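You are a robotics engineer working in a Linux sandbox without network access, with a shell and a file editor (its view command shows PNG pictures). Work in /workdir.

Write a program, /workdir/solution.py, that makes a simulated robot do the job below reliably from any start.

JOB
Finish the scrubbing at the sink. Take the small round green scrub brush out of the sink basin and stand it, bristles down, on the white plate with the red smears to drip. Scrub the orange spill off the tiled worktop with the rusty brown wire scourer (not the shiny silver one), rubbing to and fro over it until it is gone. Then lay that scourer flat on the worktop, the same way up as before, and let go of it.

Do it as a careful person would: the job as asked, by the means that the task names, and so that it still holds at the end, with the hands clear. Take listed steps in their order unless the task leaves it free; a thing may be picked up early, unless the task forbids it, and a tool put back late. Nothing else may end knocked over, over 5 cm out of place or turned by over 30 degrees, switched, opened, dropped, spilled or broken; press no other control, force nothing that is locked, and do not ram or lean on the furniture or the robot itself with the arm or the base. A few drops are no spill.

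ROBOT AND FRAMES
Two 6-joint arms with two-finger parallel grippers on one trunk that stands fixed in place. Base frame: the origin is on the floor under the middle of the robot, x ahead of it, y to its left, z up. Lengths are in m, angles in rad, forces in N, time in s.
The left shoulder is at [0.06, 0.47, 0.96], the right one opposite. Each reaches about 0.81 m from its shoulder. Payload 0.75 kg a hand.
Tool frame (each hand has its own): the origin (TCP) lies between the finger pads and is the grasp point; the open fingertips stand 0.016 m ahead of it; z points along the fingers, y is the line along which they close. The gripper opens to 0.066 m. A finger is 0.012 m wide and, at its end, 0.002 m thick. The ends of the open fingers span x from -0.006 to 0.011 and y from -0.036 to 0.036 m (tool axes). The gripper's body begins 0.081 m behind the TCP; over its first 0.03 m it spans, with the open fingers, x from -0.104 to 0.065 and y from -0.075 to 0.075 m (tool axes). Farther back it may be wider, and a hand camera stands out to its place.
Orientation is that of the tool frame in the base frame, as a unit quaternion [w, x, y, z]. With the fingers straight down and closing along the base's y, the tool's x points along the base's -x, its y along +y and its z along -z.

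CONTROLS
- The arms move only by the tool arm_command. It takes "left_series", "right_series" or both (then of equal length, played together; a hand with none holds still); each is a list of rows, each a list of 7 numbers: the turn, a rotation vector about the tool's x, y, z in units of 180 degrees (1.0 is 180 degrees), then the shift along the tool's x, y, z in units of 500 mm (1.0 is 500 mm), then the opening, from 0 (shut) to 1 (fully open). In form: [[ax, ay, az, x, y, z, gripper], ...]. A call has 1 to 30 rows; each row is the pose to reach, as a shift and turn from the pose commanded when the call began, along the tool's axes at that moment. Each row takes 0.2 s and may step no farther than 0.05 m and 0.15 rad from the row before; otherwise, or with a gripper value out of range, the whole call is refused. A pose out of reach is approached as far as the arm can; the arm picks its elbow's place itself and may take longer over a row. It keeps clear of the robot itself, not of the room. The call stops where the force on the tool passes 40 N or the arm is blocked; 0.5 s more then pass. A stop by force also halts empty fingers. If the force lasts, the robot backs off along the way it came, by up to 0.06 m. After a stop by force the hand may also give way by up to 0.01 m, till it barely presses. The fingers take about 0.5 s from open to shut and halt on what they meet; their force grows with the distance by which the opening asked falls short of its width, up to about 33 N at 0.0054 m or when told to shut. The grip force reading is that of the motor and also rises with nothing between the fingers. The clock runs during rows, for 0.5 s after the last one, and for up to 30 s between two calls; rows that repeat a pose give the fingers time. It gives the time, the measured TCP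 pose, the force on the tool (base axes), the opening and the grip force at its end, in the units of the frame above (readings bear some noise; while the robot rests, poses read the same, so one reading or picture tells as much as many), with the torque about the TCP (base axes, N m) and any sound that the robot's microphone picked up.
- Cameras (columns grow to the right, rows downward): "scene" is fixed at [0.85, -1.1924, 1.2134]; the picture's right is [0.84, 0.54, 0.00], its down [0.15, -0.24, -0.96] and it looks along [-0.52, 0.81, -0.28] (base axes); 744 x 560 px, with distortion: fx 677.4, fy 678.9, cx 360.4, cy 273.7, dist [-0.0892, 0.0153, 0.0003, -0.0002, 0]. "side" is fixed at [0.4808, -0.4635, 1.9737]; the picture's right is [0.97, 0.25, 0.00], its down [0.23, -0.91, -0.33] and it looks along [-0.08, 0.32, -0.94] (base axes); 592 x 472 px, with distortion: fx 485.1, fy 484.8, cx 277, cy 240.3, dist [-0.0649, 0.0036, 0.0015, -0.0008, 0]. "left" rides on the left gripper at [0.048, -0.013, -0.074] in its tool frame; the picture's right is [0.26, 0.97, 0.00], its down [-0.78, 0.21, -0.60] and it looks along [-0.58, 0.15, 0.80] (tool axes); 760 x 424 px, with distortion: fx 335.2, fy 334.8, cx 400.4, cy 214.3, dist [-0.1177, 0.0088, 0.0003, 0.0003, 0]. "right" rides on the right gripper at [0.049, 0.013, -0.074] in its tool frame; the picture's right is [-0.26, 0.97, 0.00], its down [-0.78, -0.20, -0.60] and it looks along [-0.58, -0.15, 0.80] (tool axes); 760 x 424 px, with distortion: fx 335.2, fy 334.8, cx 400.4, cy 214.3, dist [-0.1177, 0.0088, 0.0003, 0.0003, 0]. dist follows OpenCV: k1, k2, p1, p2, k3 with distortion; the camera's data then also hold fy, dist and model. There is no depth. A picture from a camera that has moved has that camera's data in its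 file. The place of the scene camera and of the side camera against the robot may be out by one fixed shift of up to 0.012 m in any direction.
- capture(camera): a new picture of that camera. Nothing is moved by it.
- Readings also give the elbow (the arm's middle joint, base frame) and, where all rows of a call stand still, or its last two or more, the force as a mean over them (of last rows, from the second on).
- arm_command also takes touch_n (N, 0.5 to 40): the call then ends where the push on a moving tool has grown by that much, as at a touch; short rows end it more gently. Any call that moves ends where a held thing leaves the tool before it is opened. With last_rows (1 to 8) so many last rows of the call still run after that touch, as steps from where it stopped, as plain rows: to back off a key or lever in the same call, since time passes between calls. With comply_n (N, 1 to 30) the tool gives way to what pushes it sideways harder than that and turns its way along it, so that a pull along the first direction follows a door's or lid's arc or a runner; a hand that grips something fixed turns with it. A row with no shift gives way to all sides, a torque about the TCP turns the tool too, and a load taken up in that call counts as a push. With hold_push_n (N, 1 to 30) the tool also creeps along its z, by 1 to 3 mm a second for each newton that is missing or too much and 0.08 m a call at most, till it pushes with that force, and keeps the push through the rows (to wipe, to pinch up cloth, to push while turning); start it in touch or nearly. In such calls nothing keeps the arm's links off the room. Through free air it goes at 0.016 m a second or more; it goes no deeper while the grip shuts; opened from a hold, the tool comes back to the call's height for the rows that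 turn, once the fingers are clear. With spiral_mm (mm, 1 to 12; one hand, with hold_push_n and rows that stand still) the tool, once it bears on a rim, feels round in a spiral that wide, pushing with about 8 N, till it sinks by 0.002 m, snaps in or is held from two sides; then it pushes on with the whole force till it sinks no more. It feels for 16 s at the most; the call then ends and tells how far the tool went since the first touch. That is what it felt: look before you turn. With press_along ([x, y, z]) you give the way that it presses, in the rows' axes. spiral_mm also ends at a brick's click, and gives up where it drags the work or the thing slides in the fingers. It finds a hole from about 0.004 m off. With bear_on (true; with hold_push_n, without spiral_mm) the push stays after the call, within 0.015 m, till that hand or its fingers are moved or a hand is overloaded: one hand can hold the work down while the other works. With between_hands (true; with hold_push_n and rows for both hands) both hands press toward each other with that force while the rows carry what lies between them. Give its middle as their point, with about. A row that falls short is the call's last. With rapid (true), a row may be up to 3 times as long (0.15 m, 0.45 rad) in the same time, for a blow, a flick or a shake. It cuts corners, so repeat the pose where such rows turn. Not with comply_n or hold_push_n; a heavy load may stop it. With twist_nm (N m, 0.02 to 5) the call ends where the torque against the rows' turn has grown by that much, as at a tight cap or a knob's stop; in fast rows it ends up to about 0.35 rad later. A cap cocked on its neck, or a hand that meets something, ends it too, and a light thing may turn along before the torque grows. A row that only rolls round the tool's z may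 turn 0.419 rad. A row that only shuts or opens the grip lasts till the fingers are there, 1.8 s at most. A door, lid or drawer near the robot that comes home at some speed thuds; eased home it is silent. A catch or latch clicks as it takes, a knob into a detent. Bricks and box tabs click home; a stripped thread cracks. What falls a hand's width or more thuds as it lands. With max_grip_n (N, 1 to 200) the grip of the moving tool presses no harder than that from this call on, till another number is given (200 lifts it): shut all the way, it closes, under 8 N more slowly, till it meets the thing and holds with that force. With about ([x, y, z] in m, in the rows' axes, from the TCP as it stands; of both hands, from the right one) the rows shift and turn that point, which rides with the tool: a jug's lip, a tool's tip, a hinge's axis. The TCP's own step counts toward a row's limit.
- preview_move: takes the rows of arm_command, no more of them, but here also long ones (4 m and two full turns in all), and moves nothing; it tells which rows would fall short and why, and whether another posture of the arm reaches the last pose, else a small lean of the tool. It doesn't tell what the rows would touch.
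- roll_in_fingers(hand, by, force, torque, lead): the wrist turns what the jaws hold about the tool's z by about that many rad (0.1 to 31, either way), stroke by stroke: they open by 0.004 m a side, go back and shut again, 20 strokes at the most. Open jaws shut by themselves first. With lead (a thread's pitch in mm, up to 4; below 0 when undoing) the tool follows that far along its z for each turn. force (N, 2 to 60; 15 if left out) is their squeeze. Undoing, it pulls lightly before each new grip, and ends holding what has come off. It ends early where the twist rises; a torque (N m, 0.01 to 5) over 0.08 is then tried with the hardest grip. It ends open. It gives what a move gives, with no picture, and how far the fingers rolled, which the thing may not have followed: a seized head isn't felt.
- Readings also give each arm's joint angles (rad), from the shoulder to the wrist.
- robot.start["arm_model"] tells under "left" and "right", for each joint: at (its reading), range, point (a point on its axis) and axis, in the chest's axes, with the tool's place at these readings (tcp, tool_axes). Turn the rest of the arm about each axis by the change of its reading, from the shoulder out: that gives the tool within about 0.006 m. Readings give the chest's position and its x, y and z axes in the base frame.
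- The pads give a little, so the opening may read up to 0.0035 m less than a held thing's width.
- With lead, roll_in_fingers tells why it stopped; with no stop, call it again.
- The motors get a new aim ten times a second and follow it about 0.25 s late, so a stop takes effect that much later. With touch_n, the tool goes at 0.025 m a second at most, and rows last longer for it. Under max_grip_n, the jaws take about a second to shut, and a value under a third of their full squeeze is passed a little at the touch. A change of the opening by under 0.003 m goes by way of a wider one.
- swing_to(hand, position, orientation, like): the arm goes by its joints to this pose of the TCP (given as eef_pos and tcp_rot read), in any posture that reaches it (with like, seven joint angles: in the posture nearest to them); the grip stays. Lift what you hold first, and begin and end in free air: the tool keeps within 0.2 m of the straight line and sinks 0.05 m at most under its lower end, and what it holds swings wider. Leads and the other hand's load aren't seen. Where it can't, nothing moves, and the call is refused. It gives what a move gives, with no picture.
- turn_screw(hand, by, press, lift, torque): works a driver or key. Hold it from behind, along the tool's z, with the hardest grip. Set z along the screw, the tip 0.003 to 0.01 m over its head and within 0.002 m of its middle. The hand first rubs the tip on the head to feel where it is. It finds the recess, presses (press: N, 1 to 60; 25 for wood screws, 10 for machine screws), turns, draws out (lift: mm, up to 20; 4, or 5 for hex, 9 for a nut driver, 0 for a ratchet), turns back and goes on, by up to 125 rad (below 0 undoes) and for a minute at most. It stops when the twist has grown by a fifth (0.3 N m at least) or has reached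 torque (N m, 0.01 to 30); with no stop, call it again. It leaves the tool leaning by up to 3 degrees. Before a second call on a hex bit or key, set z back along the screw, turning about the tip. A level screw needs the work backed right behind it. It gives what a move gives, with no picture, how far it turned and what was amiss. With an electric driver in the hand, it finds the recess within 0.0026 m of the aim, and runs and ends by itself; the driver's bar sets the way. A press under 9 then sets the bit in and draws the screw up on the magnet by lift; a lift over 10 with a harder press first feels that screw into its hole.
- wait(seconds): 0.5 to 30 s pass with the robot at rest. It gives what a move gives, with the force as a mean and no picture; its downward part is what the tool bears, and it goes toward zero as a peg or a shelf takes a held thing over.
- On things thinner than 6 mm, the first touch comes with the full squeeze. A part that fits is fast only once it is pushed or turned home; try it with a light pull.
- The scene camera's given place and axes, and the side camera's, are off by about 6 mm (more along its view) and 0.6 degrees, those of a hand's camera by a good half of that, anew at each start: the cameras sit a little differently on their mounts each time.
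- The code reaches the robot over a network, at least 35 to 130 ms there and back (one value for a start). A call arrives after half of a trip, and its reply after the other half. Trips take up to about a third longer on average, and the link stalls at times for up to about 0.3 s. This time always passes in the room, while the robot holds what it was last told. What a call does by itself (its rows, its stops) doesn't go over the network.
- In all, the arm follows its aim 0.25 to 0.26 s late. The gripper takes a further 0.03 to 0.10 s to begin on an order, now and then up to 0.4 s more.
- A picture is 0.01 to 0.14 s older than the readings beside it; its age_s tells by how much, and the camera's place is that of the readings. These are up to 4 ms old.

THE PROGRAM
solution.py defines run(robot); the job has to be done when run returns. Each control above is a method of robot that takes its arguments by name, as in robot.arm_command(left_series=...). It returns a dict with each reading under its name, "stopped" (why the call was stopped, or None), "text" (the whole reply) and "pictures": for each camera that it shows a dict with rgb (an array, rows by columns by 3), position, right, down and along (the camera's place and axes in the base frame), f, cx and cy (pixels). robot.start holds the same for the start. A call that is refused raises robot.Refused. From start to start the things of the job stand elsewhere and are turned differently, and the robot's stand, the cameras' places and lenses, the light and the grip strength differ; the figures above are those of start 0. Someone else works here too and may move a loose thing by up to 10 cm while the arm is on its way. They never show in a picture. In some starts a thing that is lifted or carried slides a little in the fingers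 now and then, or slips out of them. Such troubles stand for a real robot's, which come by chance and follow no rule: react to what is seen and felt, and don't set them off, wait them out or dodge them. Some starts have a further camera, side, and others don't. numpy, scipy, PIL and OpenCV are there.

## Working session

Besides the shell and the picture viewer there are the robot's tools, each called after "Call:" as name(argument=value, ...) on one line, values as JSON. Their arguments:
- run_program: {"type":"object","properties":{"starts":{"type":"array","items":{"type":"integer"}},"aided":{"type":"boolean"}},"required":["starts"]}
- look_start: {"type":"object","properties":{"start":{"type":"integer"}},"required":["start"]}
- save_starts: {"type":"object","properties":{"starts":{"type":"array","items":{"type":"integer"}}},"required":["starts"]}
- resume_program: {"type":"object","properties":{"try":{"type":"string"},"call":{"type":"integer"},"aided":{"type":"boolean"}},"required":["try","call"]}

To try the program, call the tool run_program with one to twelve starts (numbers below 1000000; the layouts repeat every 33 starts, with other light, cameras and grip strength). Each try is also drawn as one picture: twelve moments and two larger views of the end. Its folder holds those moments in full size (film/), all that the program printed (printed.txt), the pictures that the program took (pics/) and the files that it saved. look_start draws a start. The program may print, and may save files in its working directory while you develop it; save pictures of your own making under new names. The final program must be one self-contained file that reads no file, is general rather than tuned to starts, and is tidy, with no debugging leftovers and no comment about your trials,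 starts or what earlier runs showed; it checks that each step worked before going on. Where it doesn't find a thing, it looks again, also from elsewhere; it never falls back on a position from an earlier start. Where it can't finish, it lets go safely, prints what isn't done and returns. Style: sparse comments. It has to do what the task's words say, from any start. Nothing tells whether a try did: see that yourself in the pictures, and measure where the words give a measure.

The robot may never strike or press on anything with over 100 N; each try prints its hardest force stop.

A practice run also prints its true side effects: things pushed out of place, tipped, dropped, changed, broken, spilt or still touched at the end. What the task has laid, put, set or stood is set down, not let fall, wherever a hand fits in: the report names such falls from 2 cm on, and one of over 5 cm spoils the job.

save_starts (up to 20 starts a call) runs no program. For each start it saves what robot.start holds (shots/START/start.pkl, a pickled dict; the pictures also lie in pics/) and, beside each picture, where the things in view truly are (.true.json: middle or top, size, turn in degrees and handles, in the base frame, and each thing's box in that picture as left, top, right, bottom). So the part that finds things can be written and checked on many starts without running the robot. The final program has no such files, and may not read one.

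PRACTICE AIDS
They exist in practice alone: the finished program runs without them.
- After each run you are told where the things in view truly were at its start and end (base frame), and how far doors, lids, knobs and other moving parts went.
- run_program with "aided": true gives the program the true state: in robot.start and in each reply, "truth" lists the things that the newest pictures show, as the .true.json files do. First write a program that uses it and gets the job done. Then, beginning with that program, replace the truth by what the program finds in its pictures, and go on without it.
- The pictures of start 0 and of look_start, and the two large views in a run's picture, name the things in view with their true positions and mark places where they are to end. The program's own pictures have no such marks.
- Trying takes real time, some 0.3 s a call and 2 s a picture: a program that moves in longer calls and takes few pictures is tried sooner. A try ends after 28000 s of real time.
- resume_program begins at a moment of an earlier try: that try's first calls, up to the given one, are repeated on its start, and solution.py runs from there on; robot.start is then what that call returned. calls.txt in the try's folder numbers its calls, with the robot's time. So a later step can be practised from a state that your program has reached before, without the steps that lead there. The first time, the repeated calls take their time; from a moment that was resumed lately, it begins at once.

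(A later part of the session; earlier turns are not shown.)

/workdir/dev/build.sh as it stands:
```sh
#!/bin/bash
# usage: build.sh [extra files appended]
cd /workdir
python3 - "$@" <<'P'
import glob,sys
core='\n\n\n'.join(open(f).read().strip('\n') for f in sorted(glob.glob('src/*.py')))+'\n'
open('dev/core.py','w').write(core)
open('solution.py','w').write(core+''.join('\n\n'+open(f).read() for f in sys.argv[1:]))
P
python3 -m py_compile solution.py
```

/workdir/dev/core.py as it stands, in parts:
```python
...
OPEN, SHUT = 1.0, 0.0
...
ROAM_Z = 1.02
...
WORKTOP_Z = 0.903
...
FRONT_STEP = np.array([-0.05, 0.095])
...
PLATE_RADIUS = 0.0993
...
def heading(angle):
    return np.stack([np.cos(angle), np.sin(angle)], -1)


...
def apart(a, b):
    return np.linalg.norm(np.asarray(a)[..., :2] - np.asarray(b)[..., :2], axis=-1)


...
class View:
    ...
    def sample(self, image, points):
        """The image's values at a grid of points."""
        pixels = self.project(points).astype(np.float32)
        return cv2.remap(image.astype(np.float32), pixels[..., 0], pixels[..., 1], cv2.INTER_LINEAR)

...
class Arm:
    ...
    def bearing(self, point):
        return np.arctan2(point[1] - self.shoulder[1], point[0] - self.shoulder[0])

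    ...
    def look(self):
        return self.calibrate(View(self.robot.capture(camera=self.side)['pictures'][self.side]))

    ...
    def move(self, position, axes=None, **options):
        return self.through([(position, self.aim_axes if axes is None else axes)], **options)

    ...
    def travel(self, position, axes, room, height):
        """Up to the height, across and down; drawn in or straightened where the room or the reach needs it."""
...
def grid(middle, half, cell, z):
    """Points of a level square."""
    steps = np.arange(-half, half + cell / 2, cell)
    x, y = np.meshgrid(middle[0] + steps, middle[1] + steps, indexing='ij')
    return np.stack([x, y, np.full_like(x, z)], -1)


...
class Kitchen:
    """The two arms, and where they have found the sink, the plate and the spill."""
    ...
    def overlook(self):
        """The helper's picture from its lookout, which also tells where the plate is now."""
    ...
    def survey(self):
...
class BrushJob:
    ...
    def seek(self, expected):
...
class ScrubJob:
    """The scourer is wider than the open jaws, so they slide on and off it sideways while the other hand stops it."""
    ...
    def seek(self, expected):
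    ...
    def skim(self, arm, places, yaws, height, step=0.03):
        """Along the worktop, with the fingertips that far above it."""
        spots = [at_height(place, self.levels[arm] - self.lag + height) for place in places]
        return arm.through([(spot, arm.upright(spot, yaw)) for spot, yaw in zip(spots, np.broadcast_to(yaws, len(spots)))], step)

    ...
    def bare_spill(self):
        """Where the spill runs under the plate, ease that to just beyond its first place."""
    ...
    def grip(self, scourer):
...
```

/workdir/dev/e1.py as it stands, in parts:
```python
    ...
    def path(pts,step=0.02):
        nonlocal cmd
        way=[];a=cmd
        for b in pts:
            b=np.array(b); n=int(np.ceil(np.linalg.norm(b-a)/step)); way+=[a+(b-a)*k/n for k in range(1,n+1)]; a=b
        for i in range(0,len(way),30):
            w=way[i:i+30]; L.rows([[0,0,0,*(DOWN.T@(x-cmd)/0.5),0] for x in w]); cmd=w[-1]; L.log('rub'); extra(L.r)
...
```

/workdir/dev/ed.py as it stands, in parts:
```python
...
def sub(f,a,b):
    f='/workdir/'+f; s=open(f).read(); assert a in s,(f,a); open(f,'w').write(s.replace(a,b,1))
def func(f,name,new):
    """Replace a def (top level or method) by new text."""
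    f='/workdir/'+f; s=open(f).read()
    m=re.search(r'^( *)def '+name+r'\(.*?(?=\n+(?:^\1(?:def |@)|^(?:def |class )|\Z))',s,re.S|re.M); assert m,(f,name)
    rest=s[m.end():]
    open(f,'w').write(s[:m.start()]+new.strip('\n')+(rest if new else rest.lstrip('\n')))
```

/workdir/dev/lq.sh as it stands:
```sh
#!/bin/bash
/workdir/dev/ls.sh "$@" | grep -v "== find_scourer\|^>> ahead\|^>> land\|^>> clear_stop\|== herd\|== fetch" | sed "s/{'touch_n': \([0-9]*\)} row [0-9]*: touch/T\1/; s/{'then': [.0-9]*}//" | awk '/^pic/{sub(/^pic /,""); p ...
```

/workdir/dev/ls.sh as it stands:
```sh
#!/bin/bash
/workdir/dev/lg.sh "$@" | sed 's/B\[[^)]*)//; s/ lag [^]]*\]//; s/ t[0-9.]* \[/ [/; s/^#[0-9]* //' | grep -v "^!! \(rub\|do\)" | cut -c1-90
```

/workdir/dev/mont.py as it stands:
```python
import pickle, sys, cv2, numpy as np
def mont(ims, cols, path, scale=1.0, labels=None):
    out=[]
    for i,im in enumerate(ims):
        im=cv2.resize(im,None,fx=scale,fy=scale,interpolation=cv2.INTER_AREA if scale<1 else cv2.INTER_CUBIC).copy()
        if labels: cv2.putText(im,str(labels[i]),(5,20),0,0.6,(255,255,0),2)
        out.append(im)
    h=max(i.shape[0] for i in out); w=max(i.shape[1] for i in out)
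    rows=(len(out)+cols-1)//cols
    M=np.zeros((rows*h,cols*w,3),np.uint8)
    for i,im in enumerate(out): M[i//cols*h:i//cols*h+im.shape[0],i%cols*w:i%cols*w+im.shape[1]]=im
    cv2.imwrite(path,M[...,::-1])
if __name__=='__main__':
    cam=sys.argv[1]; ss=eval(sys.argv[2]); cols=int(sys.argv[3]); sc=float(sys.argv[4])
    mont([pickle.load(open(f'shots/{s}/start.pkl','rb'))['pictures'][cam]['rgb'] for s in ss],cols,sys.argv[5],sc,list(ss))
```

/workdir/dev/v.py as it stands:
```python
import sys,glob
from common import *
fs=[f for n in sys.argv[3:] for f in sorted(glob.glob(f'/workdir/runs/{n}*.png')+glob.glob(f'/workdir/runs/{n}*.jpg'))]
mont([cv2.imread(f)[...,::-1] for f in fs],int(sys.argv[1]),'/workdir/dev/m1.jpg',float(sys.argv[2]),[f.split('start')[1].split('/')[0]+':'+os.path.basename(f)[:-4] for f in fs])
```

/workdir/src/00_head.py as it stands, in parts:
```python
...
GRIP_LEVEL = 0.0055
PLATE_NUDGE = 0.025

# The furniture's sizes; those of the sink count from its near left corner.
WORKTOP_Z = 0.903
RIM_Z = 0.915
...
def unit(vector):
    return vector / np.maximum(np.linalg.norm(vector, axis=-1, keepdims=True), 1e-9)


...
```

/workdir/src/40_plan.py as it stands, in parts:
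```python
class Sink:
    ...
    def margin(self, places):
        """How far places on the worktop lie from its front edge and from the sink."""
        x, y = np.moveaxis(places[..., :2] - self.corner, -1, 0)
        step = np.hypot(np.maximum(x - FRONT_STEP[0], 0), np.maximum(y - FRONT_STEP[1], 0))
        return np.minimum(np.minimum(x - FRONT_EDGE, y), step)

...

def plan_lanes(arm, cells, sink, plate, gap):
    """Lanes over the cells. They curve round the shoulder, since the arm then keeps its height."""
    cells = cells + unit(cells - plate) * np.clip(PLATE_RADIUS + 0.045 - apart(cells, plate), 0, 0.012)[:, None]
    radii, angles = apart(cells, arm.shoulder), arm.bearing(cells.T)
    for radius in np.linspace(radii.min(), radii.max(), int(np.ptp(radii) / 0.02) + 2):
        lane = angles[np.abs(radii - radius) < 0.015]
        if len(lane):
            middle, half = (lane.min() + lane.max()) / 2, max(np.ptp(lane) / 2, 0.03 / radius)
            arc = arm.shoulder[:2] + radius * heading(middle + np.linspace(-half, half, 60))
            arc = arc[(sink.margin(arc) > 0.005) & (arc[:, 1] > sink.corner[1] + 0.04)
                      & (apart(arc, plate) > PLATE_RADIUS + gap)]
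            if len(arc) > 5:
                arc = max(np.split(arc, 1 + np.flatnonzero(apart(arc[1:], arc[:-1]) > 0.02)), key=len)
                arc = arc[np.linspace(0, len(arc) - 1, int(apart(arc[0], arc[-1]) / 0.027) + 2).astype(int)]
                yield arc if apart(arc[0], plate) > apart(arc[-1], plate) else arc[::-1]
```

View /workdir/dev/m1.jpg

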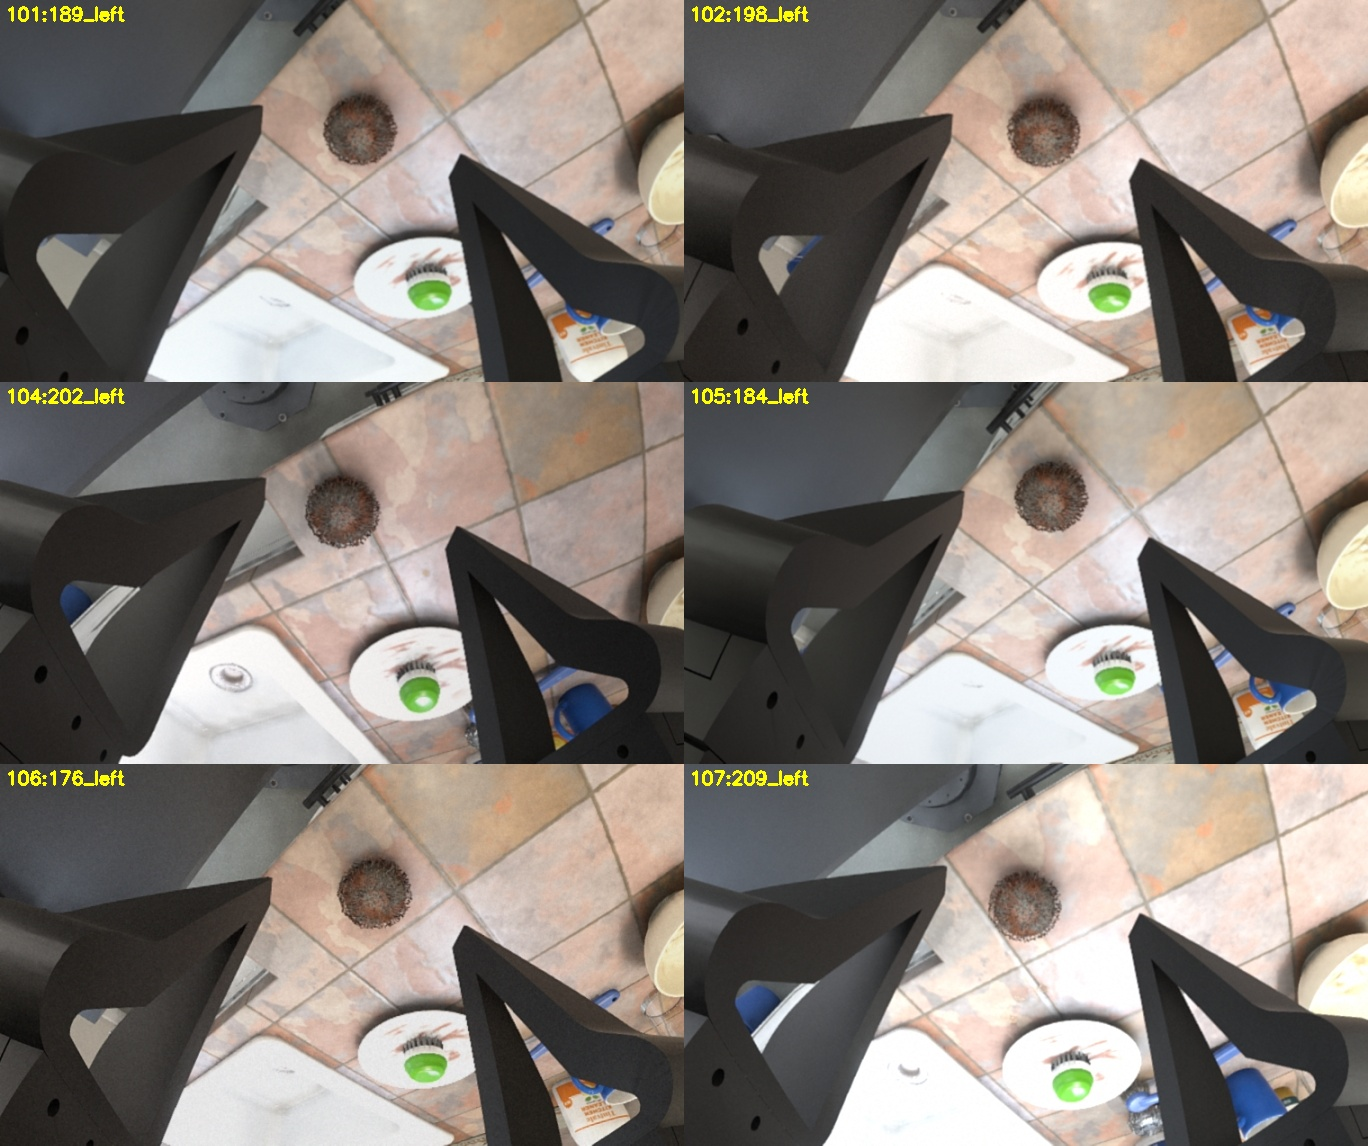

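```bash
cd /workdir; cat > dev/e10.py <<'P'
def _map(k, name, lanes=()):
    view = k.overlook()
    pts = grid(k.spill.middle, 0.11, 0.0005, WORKTOP_Z)
    im = np.ascontiguousarray(np.clip(view.sample(view.rgb, pts), 0, 255).astype(np.uint8)[..., ::-1])
    px = lambda p: tuple(int(v) for v in ((np.asarray(p)[:2] - pts[0, 0, :2]) / 0.0005)[::-1])
    for lane in lanes:
        for a, b in zip(lane[:-1], lane[1:]): cv2.line(im, px(a), px(b), (255, 0, 0), 1)
        for a in (lane[0], lane[-1]): cv2.circle(im, px(a), 40, (0, 160, 0), 1)
    cv2.circle(im, px(k.first_plate), int(PLATE_RADIUS / 0.0005), (0, 0, 255), 1)
    cv2.circle(im, px(k.sink.corner + FRONT_STEP), 3, (0, 0, 255), -1)
    cv2.imwrite(name + '.png', im)
def _run(robot):
    k = Kitchen(robot); k.survey(); k.first_plate = k.plate
    j = ScrubJob(k); j.bare_spill(); _map(k, 'm0'); j.grip(j.seek([]))
    arm = j.arm
    arm.move(arm.aim, then=SHUT, max_grip_n=20, rest=3)
    k.helper.travel(*k.lookout, k.room, ROAM_Z)
    m = k.spill.middle; r = apart(m, arm.shoulder); a = arm.bearing(m)
    lanes = []
    for i, (dr, half, n) in enumerate([(0.0, 0.02, 1), (0.0, 0.02, 2), (0.0, 0.02, 4)]):
        lane = arm.shoulder[:2] + (r + dr) * heading(a + np.linspace(-half, half, 3) / r); lanes.append(lane)
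        j.skim(arm, [arm.aim, lane[0] - 0.012 * heading(a)], [a if i else j.meeting[1], a], 0.025)
        j.skim(arm, [lane[0]], a, 0.003, 0.01)
        strokes = np.concatenate([lane[1:], lane[::-1]] * n)
        j.skim(arm, strokes, arm.bearing(strokes.T), 0.0)
        arm.look()
        aside = m + [-0.01, 0.13 * arm.outward]
        j.skim(arm, [arm.aim, aside], a, 0.05)
        _map(k, f'm{i + 1}', lanes)
P
dev/build.sh dev/dbg.py dev/e10.py
```

```text
(no output)
```

Call:
run_program(starts=[109,110], aided=true)

```text
start 109: the program ran to its end; ended at 120 s after 93 calls; force stops 0; side effects: old scourer is still touched; picture: runs/033_start109/film.png
truly, at the start (base frame, m): palm scrub brush middle [0.538, -0.183, 0.723], turned -173.0 degrees; side plate middle [0.55, 0.17, 0.913], turned -90.0 degrees; worn rusty scourer middle [0.447, 0.414, 0.92], turned 7.0 degrees
truly, at the end (base frame, m): palm scrub brush middle [0.538, -0.183, 0.723], turned -173.0 degrees; side plate middle [0.577, 0.172, 0.913], turned -90.0 degrees; worn rusty scourer middle [0.371, 0.301, 0.968]; top drawer middle [0.552, 0.37, 0.767], slid to 0.0 (shut 0.0, open 0.64); dish brush middle [0.685, 0.325, 0.923], turned -86.0 degrees; cereal bowl middle [0.6, 0.55, 0.937], turned -90.0 degrees; second drawer middle [0.552, 0.37, 0.614], slid to 0.0 (shut 0.0, open 0.64); steel scourer middle [0.78, 0.22, 0.92], turned -90.0 degrees; mug middle [0.785, 0.38, 0.95], turned -120.0 degrees; tumbler middle [0.76, 0.51, 0.949], turned -90.0 degrees
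truly, parts that move: top drawer slides from 0 (shut) to 640 (open) mm: 0 at the start, 0 to 0 on the way, 0 at the end; cream cleanser flip lid turns from 0 (shut) to 150 (open) degrees: -0 at the start, -0 to -0 on the way, -0 at the end; second drawer slides from 0 (shut) to 640 (open) mm: 0 at the start, 0 to 0 on the way, 0 at the end
real 309 s; failures: []

start 110: the program ran to its end; ended at 137 s after 116 calls; force stops 0; side effects: old scourer is still touched; picture: runs/033_start110/film.png
truly, at the start (base frame, m): palm scrub brush middle [0.643, -0.409, 0.723], turned 136.0 degrees; side plate middle [0.55, -0.08, 0.913], turned -90.0 degrees; worn rusty scourer middle [0.355, 0.196, 0.92], turned -148.0 degrees; tiled worktop top [0.62, 0.57, 0.903], turned -90.0 degrees; cereal bowl middle [0.6, 0.3, 0.937], turned -90.0 degrees; top drawer middle [0.552, 0.12, 0.767], slid to 0.0 (shut 0.0, open 0.64); dish brush middle [0.685, 0.075, 0.923], turned -86.0 degrees
truly, at the end (base frame, m): palm scrub brush middle [0.643, -0.409, 0.723], turned 136.0 degrees; side plate middle [0.58, -0.075, 0.913], turned -88.0 degrees; worn rusty scourer middle [0.371, -0.225, 0.966]; tiled worktop top [0.62, 0.57, 0.903], turned -90.0 degrees; cereal bowl middle [0.6, 0.3, 0.937], turned -90.0 degrees; dish brush middle [0.685, 0.075, 0.923], turned -86.0 degrees; top drawer middle [0.552, 0.12, 0.767], slid to 0.0 (shut 0.0, open 0.64); steel scourer middle [0.78, -0.03, 0.92], turned -90.0 degrees; tumbler middle [0.76, 0.26, 0.949], turned -90.0 degrees
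truly, parts that move: top drawer slides from 0 (shut) to 640 (open) mm: 0 at the start, 0 to 0 on the way, 0 at the end; cream cleanser flip lid turns from 0 (shut) to 150 (open) degrees: -0 at the start, -0 to -0 on the way, -0 at the end
real 351 s; failures: []
```

```bash
cd /workdir/dev; python3 v.py 4 0.8 033_start109/m 033_start110/m; cd ..; for s in 109 110; do tail -42 runs/033_start$s/log.txt | grep -v "^>> \|== " | sed 's/^#[0-9]* //; s/, / /g; s/\b0\././g; s/ t[0-9.]* \[/ [/' | cut -c1-130 | grep -v "w .06"; done
```

```text
pic left ('palm scrub' [.538 -.183 .723] -173.0 0) ('worn rusty' [.347 .22 .924] None None)
l n1 [.3507 .2271 .9226] <y62 t-0 l-1> lag [2.1 -.3 5.7] F [-.4 -.1 2.3] w .0194 28.6 {'then': .0} 
l n4 [.351 .2269 .9223] <y62 t-0 l-1> lag [2.4 -.5 5.4] F [2.7 -1.9 5.2] w .0235 21.9 {'then': .0 'max_grip_n': 20} 
l n18 [.3684 .1585 .9406] <y-42 t0 l0> lag [.6 3.0 1.6] F [-11.5 12.3 -2.5] w .033 13.2  
l n3 [.3764 .1491 .9196] <y-43 t-0 l0> lag [-.1 1.7 2.6] F [-11.9 11.6 -1.3] w .0289 15.3  
l n4 [.383 .1512 .9195] <y-45 t0 l0> lag [6.5 3.8 5.5] F [.2 .0 4.2] w .0248 19.4  
pic left ('palm scrub' [.538 -.183 .723] -173.0 0) ('worn rusty' [.373 .155 .921] None None)
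l n7 [.3785 .2882 .9657] <y-43 t0 l-0> lag [-2.0 -3.5 1.7] F [13.2 -8.4 .5] w .0252 19.9  
pic right ('palm scrub' [.538 -.183 .723] -173.0 0) ('worn rusty' [.371 .298 .966] None None)
l n6 [.3688 .1578 .9397] <y-43 t0 l0> lag [1.0 2.3 .7] F [-11.1 11.4 -3.0] w .0252 19.4  
l n3 [.3761 .1501 .9193] <y-43 t-0 l0> lag [-.4 2.7 2.3] F [-11.4 12.2 .0] w .0252 19.4  
l n8 [.3844 .1555 .9194] <y-45 t0 l1> lag [7.9 8.1 5.4] F [-2.1 10.4 4.4] w .0235 18.8  
pic left ('palm scrub' [.538 -.183 .723] -173.0 0) ('worn rusty' [.377 .163 .922] None None)
l n7 [.3812 .2864 .9672] <y-43 t0 l0> lag [.7 -5.3 3.2] F [13.2 -8.5 1.7] w .0241 20.7  
pic right ('palm scrub' [.538 -.183 .723] -173.0 0) ('worn rusty' [.373 .296 .969] None None)
l n6 [.3696 .1559 .9402] <y-43 t0 l-0> lag [1.8 .4 1.2] F [-12.0 10.5 -3.9] w .0241 20.3  
l n3 [.3747 .1492 .9193] <y-43 t-0 l0> lag [-1.8 1.8 2.3] F [-9.2 9.9 .9] w .0241 20.7  
l n16 [.3904 .1602 .9195] <y-44 t1 l1> lag [13.9 12.8 5.5] F [12.9 3.0 12.9] w .0224 17.9  
pic left ('palm scrub' [.538 -.183 .723] -173.0 0) ('worn rusty' [.381 .168 .923] None None)
l n7 [.3805 .2912 .9677] <y-43 t0 l-0> lag [.0 -.5 3.7] F [14.5 -8.1 1.1] w .0231 20.4  
pic right ('palm scrub' [.538 -.183 .723] -173.0 0) ('worn rusty' [.371 .301 .968] None None)
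pic right ('palm scrub' [.643 -.409 .723] 136.0 0) ('worn rusty' [.342 .021 .92] None None)
r n1 [.3471 .0151 .9279] <y-41 t0 l-1> lag [.6 .8 -6.8] F [15.1 27.0 1.8] w .0179 26.1 {'then': .0} 
r n4 [.3466 .0147 .9291] <y-41 t0 l-1> lag [.1 .4 -5.6] F [-3.8 -8.3 -7.9] w .0218 18.9 {'then': .0 'max_grip_n': 20} 
r n16 [.4034 -.1013 .9388] <y49 t-0 l-0> lag [.5 2.6 -2.0] F [12.9 15.1 -1.7] w .0216 18.7  
r n3 [.4091 -.0959 .9216] <y49 t-0 l0> lag [-1.7 -1.0 2.8] F [-15.6 -15.1 .4] w .0216 18.7  
r n4 [.3963 -.0808 .9203] <y48 t0 l1> lag [-14.5 14.1 4.5] F [-3.4 6.2 4.4] w .021 17.9  
pic right ('palm scrub' [.643 -.409 .723] 136.0 0) ('worn rusty' [.387 -.099 .921] None None)
r n6 [.386 -.2081 .968] <y49 t0 l0> lag [.1 3.4 2.2] F [14.9 13.1 2.3] w .0216 18.4  
pic left ('palm scrub' [.643 -.409 .723] 136.0 0) ('worn rusty' [.373 -.225 .965] None None)
r n5 [.403 -.1062 .9429] <y49 t0 l0> lag [.1 -2.3 2.1] F [-13.7 -15.3 -4.2] w .0216 17.9  
r n3 [.41 -.0977 .9223] <y49 t-0 l0> lag [-.8 -2.8 3.5] F [-14.8 -15.8 .5] w .0216 18.4  
r n8 [.4077 -.0922 .9206] <y47 t0 l0> lag [-3.1 2.7 4.8] F [-9.8 -7.9 2.0] w .0216 18.5  
pic right ('palm scrub' [.643 -.409 .723] 136.0 0) ('worn rusty' [.395 -.108 .921] None None)
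r n6 [.3866 -.2088 .9691] <y49 t0 l0> lag [.7 2.7 3.3] F [14.5 11.2 2.0] w .0216 18.4  
pic left ('palm scrub' [.643 -.409 .723] 136.0 0) ('worn rusty' [.373 -.226 .966] None None)
r n5 [.4019 -.1061 .9421] <y49 t0 l-0> lag [-1.0 -2.2 1.3] F [-14.9 -14.7 -4.4] w .0216 18.2  
r n3 [.4099 -.0972 .9223] <y49 t-0 l-0> lag [-.9 -2.3 3.5] F [-14.8 -14.6 -.8] w .0216 18.0  
r n16 [.3996 -.0836 .9205] <y48 t0 l1> lag [-11.2 11.3 4.7] F [-7.8 -3.1 .7] w .0213 18.4  
pic right ('palm scrub' [.643 -.409 .723] 136.0 0) ('worn rusty' [.391 -.104 .921] None None)
r n6 [.3851 -.2079 .9665] <y49 t0 l0> lag [-.8 3.6 .7] F [14.7 11.8 .8] w .0213 17.7  
pic left ('palm scrub' [.643 -.409 .723] 136.0 0) ('worn rusty' [.371 -.225 .966] None None)
```

View /workdir/dev/m1.jpg

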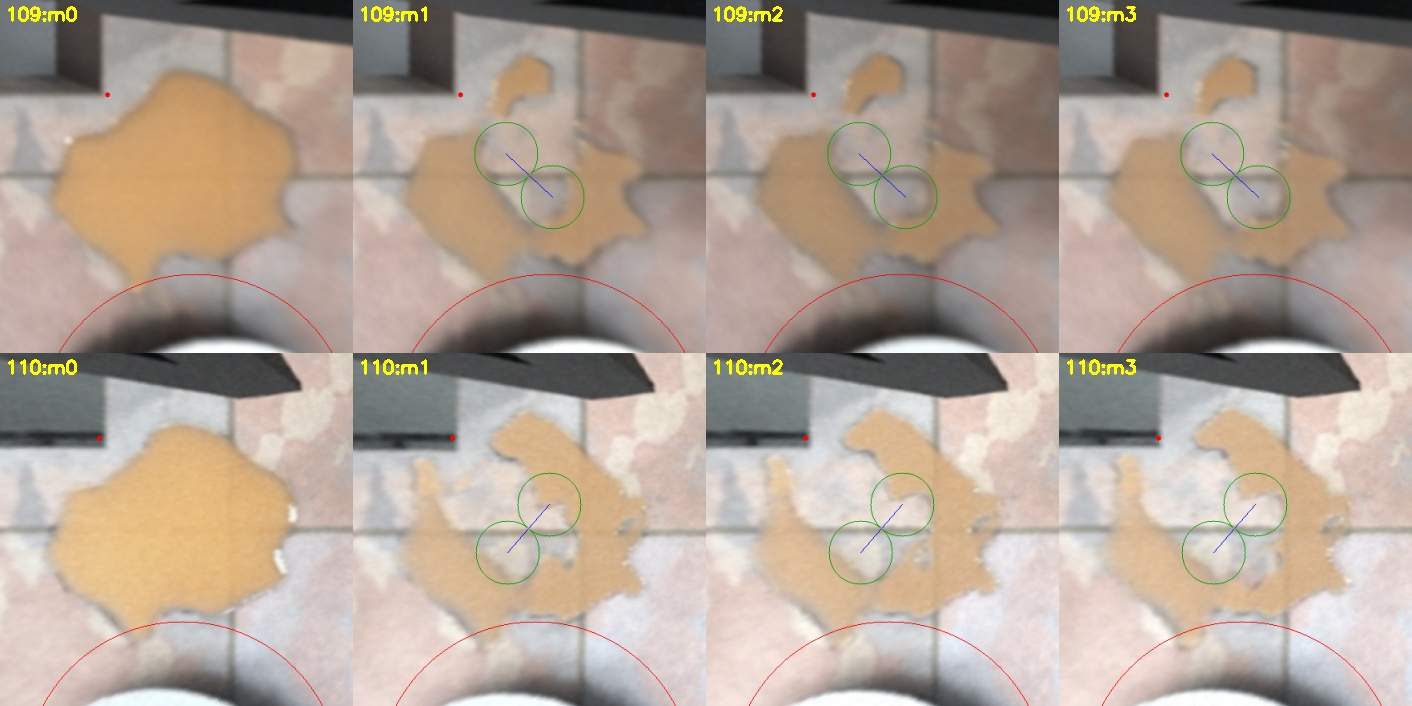

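```bash
cd /workdir/dev; python3 - <<'P'
import glob
from common import *
fs=sorted(glob.glob('/workdir/runs/033_start109/pics/*left.png'))[-4:]+sorted(glob.glob('/workdir/runs/033_start110/pics/*right.png'))[-4:]
fs=[fs[i] for i in (0,1,3,4,5,7)]
mont([np.ascontiguousarray((255*(cv2.imread(f)[:,130:690,::-1]/255)**0.7).astype(np.uint8)) for f in fs],3,'/workdir/dev/m1.jpg',0.8,[f.split('start')[1][:3]+':'+os.path.basename(f)[:-4] for f in fs])
P
cd ..; for s in 109 110; do dev/lq.sh 033_start$s '>> slide' '>> overlook' | cut -c1-150 | head -24 | grep -B3 -A6 "^[lr] n5" | head -12; done
```

```text
l n1 [.3392 .2111 .9264] <y62 t0 l-0> Fz -2.6 w .066 .0 | left S[.336 .206 .922] A -.002893
l n1 [.3366 .2068 .926] <y62 t0 l-0> Fz -2.4 w .066 .0 | left S[.335 .206 .922] A -.007619
l n3 [.3492 .2259 .9285] <y62 t0 l-0> Fz -.7 w .066 .1 | left S[.347 .22 .924] A -.002872
r n5 [.308 .1186 .9604] <y62 t53 l-1> Fz -2.2 w .066 .0 
l n1 [.3495 .2268 .9275] <y62 t0 l-0> Fz -.1 w .066 .0 
l n1 [.3507 .2262 .9267] <y62 t-0 l-1> Fz 4.8 w .066 .1 
l n1 [.3507 .226 .9265] <y62 t-0 l-1> Fz 4.3 w .066 .0 
l n1 [.3503 .2264 .9236] <y62 t-0 l-1> Fz 5.8 w .066 .0 
l n1 [.3507 .2271 .9226] <y62 t-0 l-1> Fz 2.3 w .0194 28.6 
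l n4 [.351 .2269 .9223] <y62 t-0 l-1> Fz 5.2 w .0235 21.9 {'then': .0 'max_grip_n': 20} 
r n1 [.3359 .0272 .9267] <y-41 t1 l0> Fz -1.5 w .0661 .1 | right S[.341 .025 .92] A -.008208
r n1 [.3336 .0299 .927] <y-41 t1 l0> Fz -6.3 w .0661 .0 | right S[.341 .026 .921] A -.01158
r n3 [.3478 .0162 .9214] <y-41 t1 l-0> Fz 3.7 w .0661 .0 | right S[.342 .021 .92] A .005488
l n5 [.2774 .0905 .9698] <y-40 t55 l-0> Fz -4.9 w .0661 .0 
r n1 [.3478 .0155 .9223] <y-41 t0 l-1> Fz -1.6 w .0661 .0 
r n1 [.347 .014 .9227] <y-41 t1 l-1> Fz -6.9 w .0661 .0 
r n1 [.3471 .0138 .9246] <y-41 t1 l-1> Fz -9.2 w .0661 .1 
r n1 [.3471 .0151 .9279] <y-41 t0 l-1> Fz 1.8 w .0179 26.1 
r n4 [.3466 .0147 .9291] <y-41 t0 l-1> Fz -7.9 w .0218 18.9 {'then': .0 'max_grip_n': 20} 
l n12 [.3613 .1437 1.1035] <y-81 t12 l0> Fz -8.8 w .0661 .0 
```

View /workdir/dev/m1.jpg

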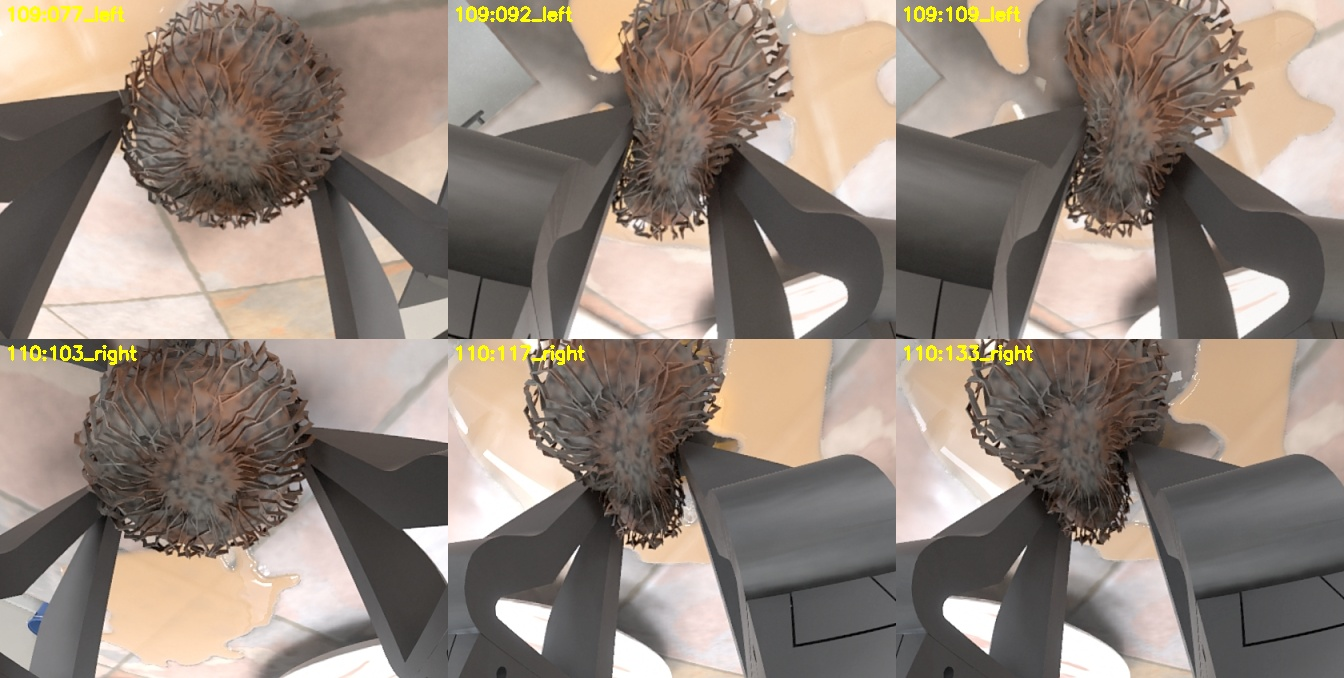

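```bash
cd /workdir; cp -r src old/src4; cd dev; cat ed.py; cat > /tmp/p.py <<'P'
from ed import *
sub('src/00_head.py', "PLATE_NUDGE = 0.025\n", "PLATE_NUDGE = 0.025\nSCOURER_SQUEEZE = 20\nEDGE_MARGIN = 0.028\n")
func('src/40_plan.py', 'plan_lanes', '''def plan_lanes(arm, cells, sink, plate, gap, lead):
    """The TCP's lanes, lead beyond the scourer's. They curve round the shoulder, so that the arm keeps its height."""
    cells = cells + unit(cells - plate) * np.clip(PLATE_RADIUS + 0.05 - apart(cells, plate), 0, 0.012)[:, None]
    radii, angles = apart(cells, arm.shoulder), arm.bearing(cells.T)
    inset = min(0.008, np.ptp(radii) / 2 - 0.004)
    for radius in np.linspace(radii.min() + inset, radii.max() - inset, int(np.ptp(radii) / 0.024) + 2):
        lane = angles[np.abs(radii - radius) < 0.018]
        if len(lane) == 0:
            continue
        near, far = sorted((lane.min(), lane.max()), key=lambda angle: arm.outward * -angle)
        far = near - arm.outward * max(abs(far - near), 0.05 / radius)
        spokes = heading(np.linspace(far, near, 60))
        arc = arm.shoulder[:2] + (radius + lead) * spokes
        arc = arc[(sink.margin(arc) > EDGE_MARGIN) & (arc[:, 1] > sink.corner[1] + 0.05)
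                  & (apart(arc - lead * spokes, plate) > PLATE_RADIUS + gap)]
        if len(arc) > 5:
            arc = max(np.split(arc, 1 + np.flatnonzero(apart(arc[1:], arc[:-1]) > 0.02)), key=len)
            yield arc[np.linspace(0, len(arc) - 1, int(apart(arc[0], arc[-1]) / 0.027) + 2).astype(int)]
''')
P
PYTHONPATH=. python3 /tmp/p.py; cat common.py; cat ../runs/033_start110/pics/121_left.json 2>/dev/null | head -c 600; ls ../runs/033_start110/pics | grep png | tr '\n' ' '; grep -n "== locate\|== spill\|seek_white" ../runs/033_start110/log.txt | head -12
```

```text
import re
def sub(f,a,b):
    f='/workdir/'+f; s=open(f).read(); assert a in s,(f,a); open(f,'w').write(s.replace(a,b,1))
def func(f,name,new):
    """Replace a def (top level or method) by new text."""
    f='/workdir/'+f; s=open(f).read()
    m=re.search(r'^( *)def '+name+r'\(.*?(?=\n+(?:^\1(?:def |@)|^(?:def |class )|\Z))',s,re.S|re.M); assert m,(f,name)
    rest=s[m.end():]
    open(f,'w').write(s[:m.start()]+new.strip('\n')+(rest if new else rest.lstrip('\n')))
import pickle, json, glob, sys, os, cv2
import numpy as np
sys.path.insert(0,'/workdir/dev')
from mont import mont
def load(s):
    d=pickle.load(open(f'/workdir/shots/{s}/start.pkl','rb'))
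    T={}
    for f in glob.glob(f'/workdir/shots/{s}/pics/*.true.json'):
        for t in json.load(open(f))['things']: T[t['name']]=t
    return d,T
def loadpic(path):
    p=json.load(open(path[:-4]+'.json'))
    for k in ('position','right','down','along','dist'): p[k]=np.array(p[k],float)
    p['rgb']=cv2.imread(path)[...,::-1].copy()
    return p
def project(p,X):
    X=np.asarray(X,float); R=np.array([p['right'],p['down'],p['along']])
    c=(X-p['position'])@R.T
    z=np.maximum(c[...,2],1e-6)
    x=c[...,0]/z;y=c[...,1]/z
    k1,k2,p1,p2,k3=p['dist']; r2=x*x+y*y
    g=1+k1*r2+k2*r2**2+k3*r2**3
    u=p['f']*(x*g+2*p1*x*y+p2*(r2+2*x*x))+p['cx']; v=p['fy']*(y*g+p1*(r2+2*y*y)+2*p2*x*y)+p['cy']
    bad=(c[...,2]<1e-3)|(r2>4)
    return np.stack([np.where(bad,-1e4,u),np.where(bad,-1e4,v)],-1)
def rays(p,uv):
    uv=np.asarray(uv,float).reshape(-1,1,2)
    K=np.array([[p['f'],0,p['cx']],[0,p['fy'],p['cy']],[0,0,1]])
    n=cv2.undistortPointsIter(uv,K,np.array(p['dist'],float),None,None,(3,50,1e-9)).reshape(-1,2)
    R=np.array([p['right'],p['down'],p['along']])
    d=np.c_[n,np.ones(len(n))]@R
    return d/np.linalg.norm(d,axis=1,keepdims=True)
def onplane(p,uv,z):
    d=rays(p,uv); t=(z-p['position'][2])/d[:,2]
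    return p['position']+d*t[:,None]
def ortho(p,x0,x1,y0,y1,z,res):
    xs=x1-res*np.arange(round((x1-x0)/res)); ys=y1-res*np.arange(round((y1-y0)/res))
    G=np.stack(np.meshgrid(xs,ys,indexing='ij')+(np.full((len(xs),len(ys)),z),),-1)
    uv=project(p,G).astype(np.float32)
    return cv2.remap(p['rgb'],uv[...,0],uv[...,1],cv2.INTER_CUBIC)
def triang(ps,uvs):
    A=np.zeros((3,3));b=np.zeros(3)
    for p,uv in zip(ps,uvs):
        d=rays(p,uv)[0]; M=np.eye(3)-np.outer(d,d); A+=M;b+=M@p['position']
    return np.linalg.solve(A,b)
000_left.png 000_right.png 000_scene.png 000_side.png 002_side.png 005_right.png 007_right.png 011_left.png 013_left.png 016_left.png 032_left.png 034_left.png 036_left.png 039_left.png 050_left.png 054_right.png 063_right.png 066_left.png 071_right.png 074_right.png 076_right.png 078_right.png 080_right.png 082_right.png 085_right.png 086_right.png 088_right.png 090_right.png 092_right.png 094_right.png 097_right.png 099_right.png 101_right.png 103_right.png 117_right.png 120_left.png 125_right.png 128_left.png 133_right.png 137_left.png 4:>> seek_white right WhiteEdge chain 0.3 sink
6:   == locate ([0.388, -0.226], 1)
11:   == locate ([0.3894, -0.2244], 0.8387)
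12:   == seek_white ([0.3894, -0.2244], View)
13:   == locate ([0.552, -0.0771], 0.9667)
14:   == spill [0.4124, -0.1138] contrast 0.38 1310 False
17:>> seek_white right WhiteEdge [[0.552, -0.0771], [0.472, -0.0271], [0.552, -0.1571]] 0.24 plate
22:   == locate ([0.5521, -0.0767], 0.7)
23:   == seek_white ([0.5521, -0.0767], View)
30:   == locate ([0.5478, -0.0766], 0.55)
35:   == locate ([0.5528, -0.0774], 0.5167)
37:   == spill [0.3952, -0.0817] contrast 0.38 3016 True
```

```bash
cd /workdir/runs; for r in *_start1 *_start15; do echo "$r: $(grep -h "== locate\|^>> \(pick\|carry\|grip\|scrub\|rub\|seek\|push_plate\|lay\) " $r/log.txt 2>/dev/null | sed 's/ *== locate (\[0\(\...\)[0-9]*, \(-*\)0\(\...\)[0-9]*\].*/(\1,\2\3)/; s/^>> \([a-z_]*\).*/\1/' | uniq | tr '\n' ' ' | cut -c1-260)"; done
```

```text
007_start1: 
010_start1: 
027_start1: (.55,.11) (.55,.12) seek (.55,.12) grip 
028_start1: (.55,.11) (.54,.12) seek (.55,.11) grip 
029_start1: (.39,-.02) (.38,-.02) (.56,.13) (.55,.12) seek pick carry seek pick carry (.54,.11) carry (.54,.11) (.54,.12) (.54,.11) push_plate (.58,.11) seek grip rub (.58,.11) seek 
007_start15: 
024_start15: (.60,.18) seek grip rub (.59,.17) seek 
025_start15: 
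026_start15: (.60,.18) (.60,.17) seek (.60,.17) grip rub 
029_start15: (.44,.02) (.43,.02) (.59,.17) (.60,.17) (.60,.18) (.59,.16) seek pick carry seek pick carry seek 
030_start15: (.44,.02) (.43,.02) (.60,.18) (.60,.17) (.60,.18) (.60,.17) seek pick seek pick seek pick seek pick seek pick seek pick seek pick seek pick seek pick seek pick seek pick seek 
031_start15: (.44,.02) (.43,.02) (.59,.17) (.60,.17) (.60,.18) (.59,.16) seek pick seek pick seek pick seek pick seek pick seek pick seek pick seek pick seek pick seek pick seek pick seek 
```

```bash
cd /workdir/dev; python3 - <<'P'
import glob
from common import *
fs=[]
for r in ('028_start1','026_start15'):
    fs+=sorted(glob.glob(f'/workdir/runs/{r}/film/*.png'))
mont([np.ascontiguousarray((255*(cv2.imread(f)[20:230,180:500,::-1]/255)**0.7).astype(np.uint8)) for f in fs],6,'/workdir/dev/m1.jpg',0.75,[os.path.basename(f)[:-4] for f in fs])
P
cd ../runs; for r in 028_start1 026_start15; do grep "^#[0-9]* [lr] n[0-9][0-9]" $r/log.txt | cut -c1-50 | head -12; done
```

```text
#1 l n10 t2.9 [0.3093, 0.4697, 1.0844] <y-0 t1 l-1
#2 r n12 t6.0 [0.321, -0.1365, 1.1297] <y72 t12 l-
#4 r n12 t9.3 [0.3103, -0.4713, 1.0834] <y0 t1 l2>
#5 l n12 t12.6 [0.4823, 0.1647, 1.071] <y-44 t6 l-
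#9 r n12 t18.2 [0.3198, -0.1406, 1.1282] <y72 t12 
#11 r n12 t21.6 [0.31, -0.4716, 1.0839] <y0 t1 l1>
#12 l n14 t25.3 [0.4875, 0.327, 0.9894] <y57 t-1 l
#16 l n13 t29.6 [0.4987, 0.3441, 0.9201] <y58 t0 l
#17 l n13 t31.2 [0.4992, 0.3442, 0.9199] <y58 t0 l
#18 l n12 t34.2 [0.4036, 0.214, 0.9242] <y58 t-0 l
#21 r n22 t39.7 [0.3416, 0.1109, 0.9732] <y58 t55 
#2 r n14 t6.2 [0.3677, -0.0868, 1.1219] <y71 t11 l
#4 r n14 t9.9 [0.3098, -0.4666, 1.0851] <y0 t1 l-0
#5 l n12 t13.1 [0.5198, 0.2096, 1.0412] <y-27 t11 
#9 r n14 t18.8 [0.3671, -0.0847, 1.1234] <y71 t11 
#11 r n14 t22.7 [0.3099, -0.4685, 1.0837] <y0 t1 l
#12 l n11 t25.6 [0.6275, 0.3529, 0.9824] <y47 t5 l
#16 l n16 t29.9 [0.6445, 0.3707, 0.9236] <y48 t5 l
#17 l n14 t31.4 [0.6443, 0.3708, 0.9253] <y48 t5 l
#19 l n19 t35.9 [0.4364, 0.2371, 0.9401] <y48 t1 l
#27 l n15 t45.2 [0.4476, 0.2608, 0.9191] <y57 t0 l
#28 l n12 t46.6 [0.4479, 0.2607, 0.919] <y57 t-0 l
#34 r n22 t55.2 [0.367, 0.1225, 0.9536] <y56 t52 l
```

View /workdir/dev/m1.jpg

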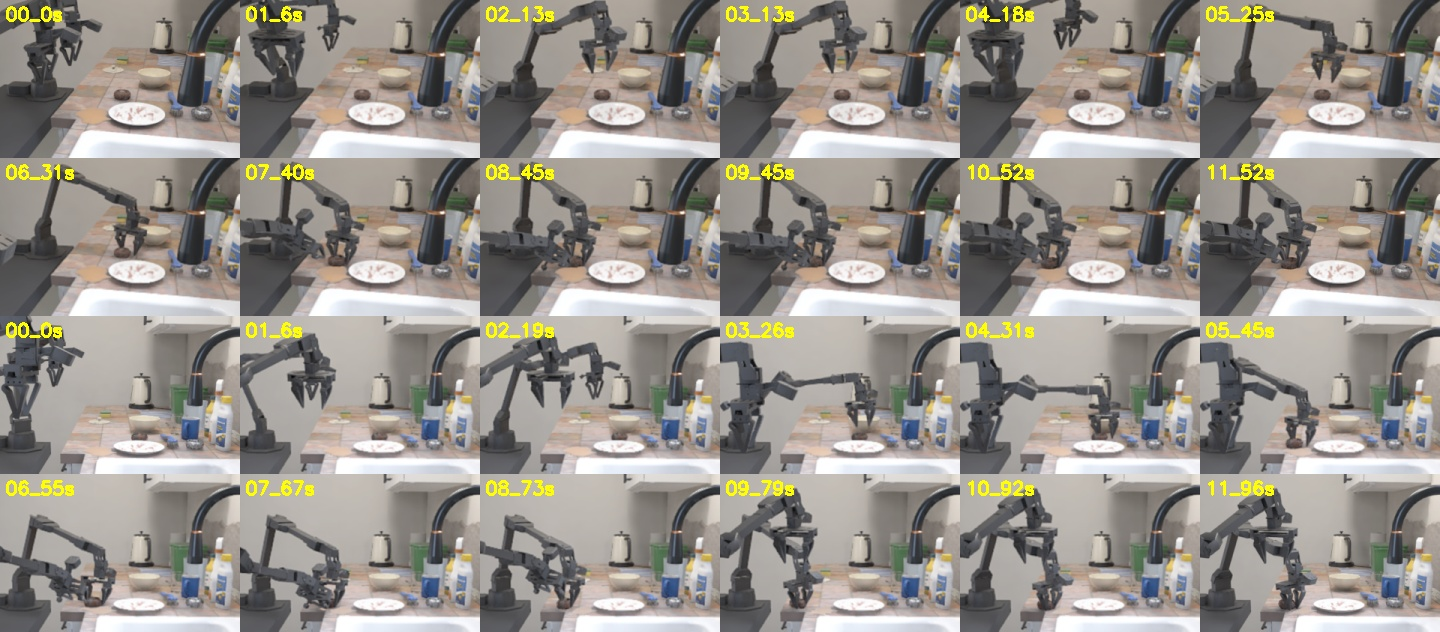

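```bash
cd /workdir/dev; python3 - <<'P'
import glob
from common import *
fs=[]
for r in ('007_start1','010_start1','007_start15'):
    fs+=sorted(glob.glob(f'/workdir/runs/{r}/film/*.png'))
mont([np.ascontiguousarray((255*(cv2.imread(f)[40:250,180:500,::-1]/255)**0.7).astype(np.uint8)) for f in fs],6,'/workdir/dev/m1.jpg',0.75,[os.path.basename(f)[:-4] for f in fs])
P
ls ../runs/010_start1 ../runs/007_start15
```

```text
../runs/007_start15:
calls.txt
film
film.png
pics
printed.txt
solution.py

../runs/010_start1:
calls.txt
film
film.png
log.txt
pics
printed.txt
solution.py
```

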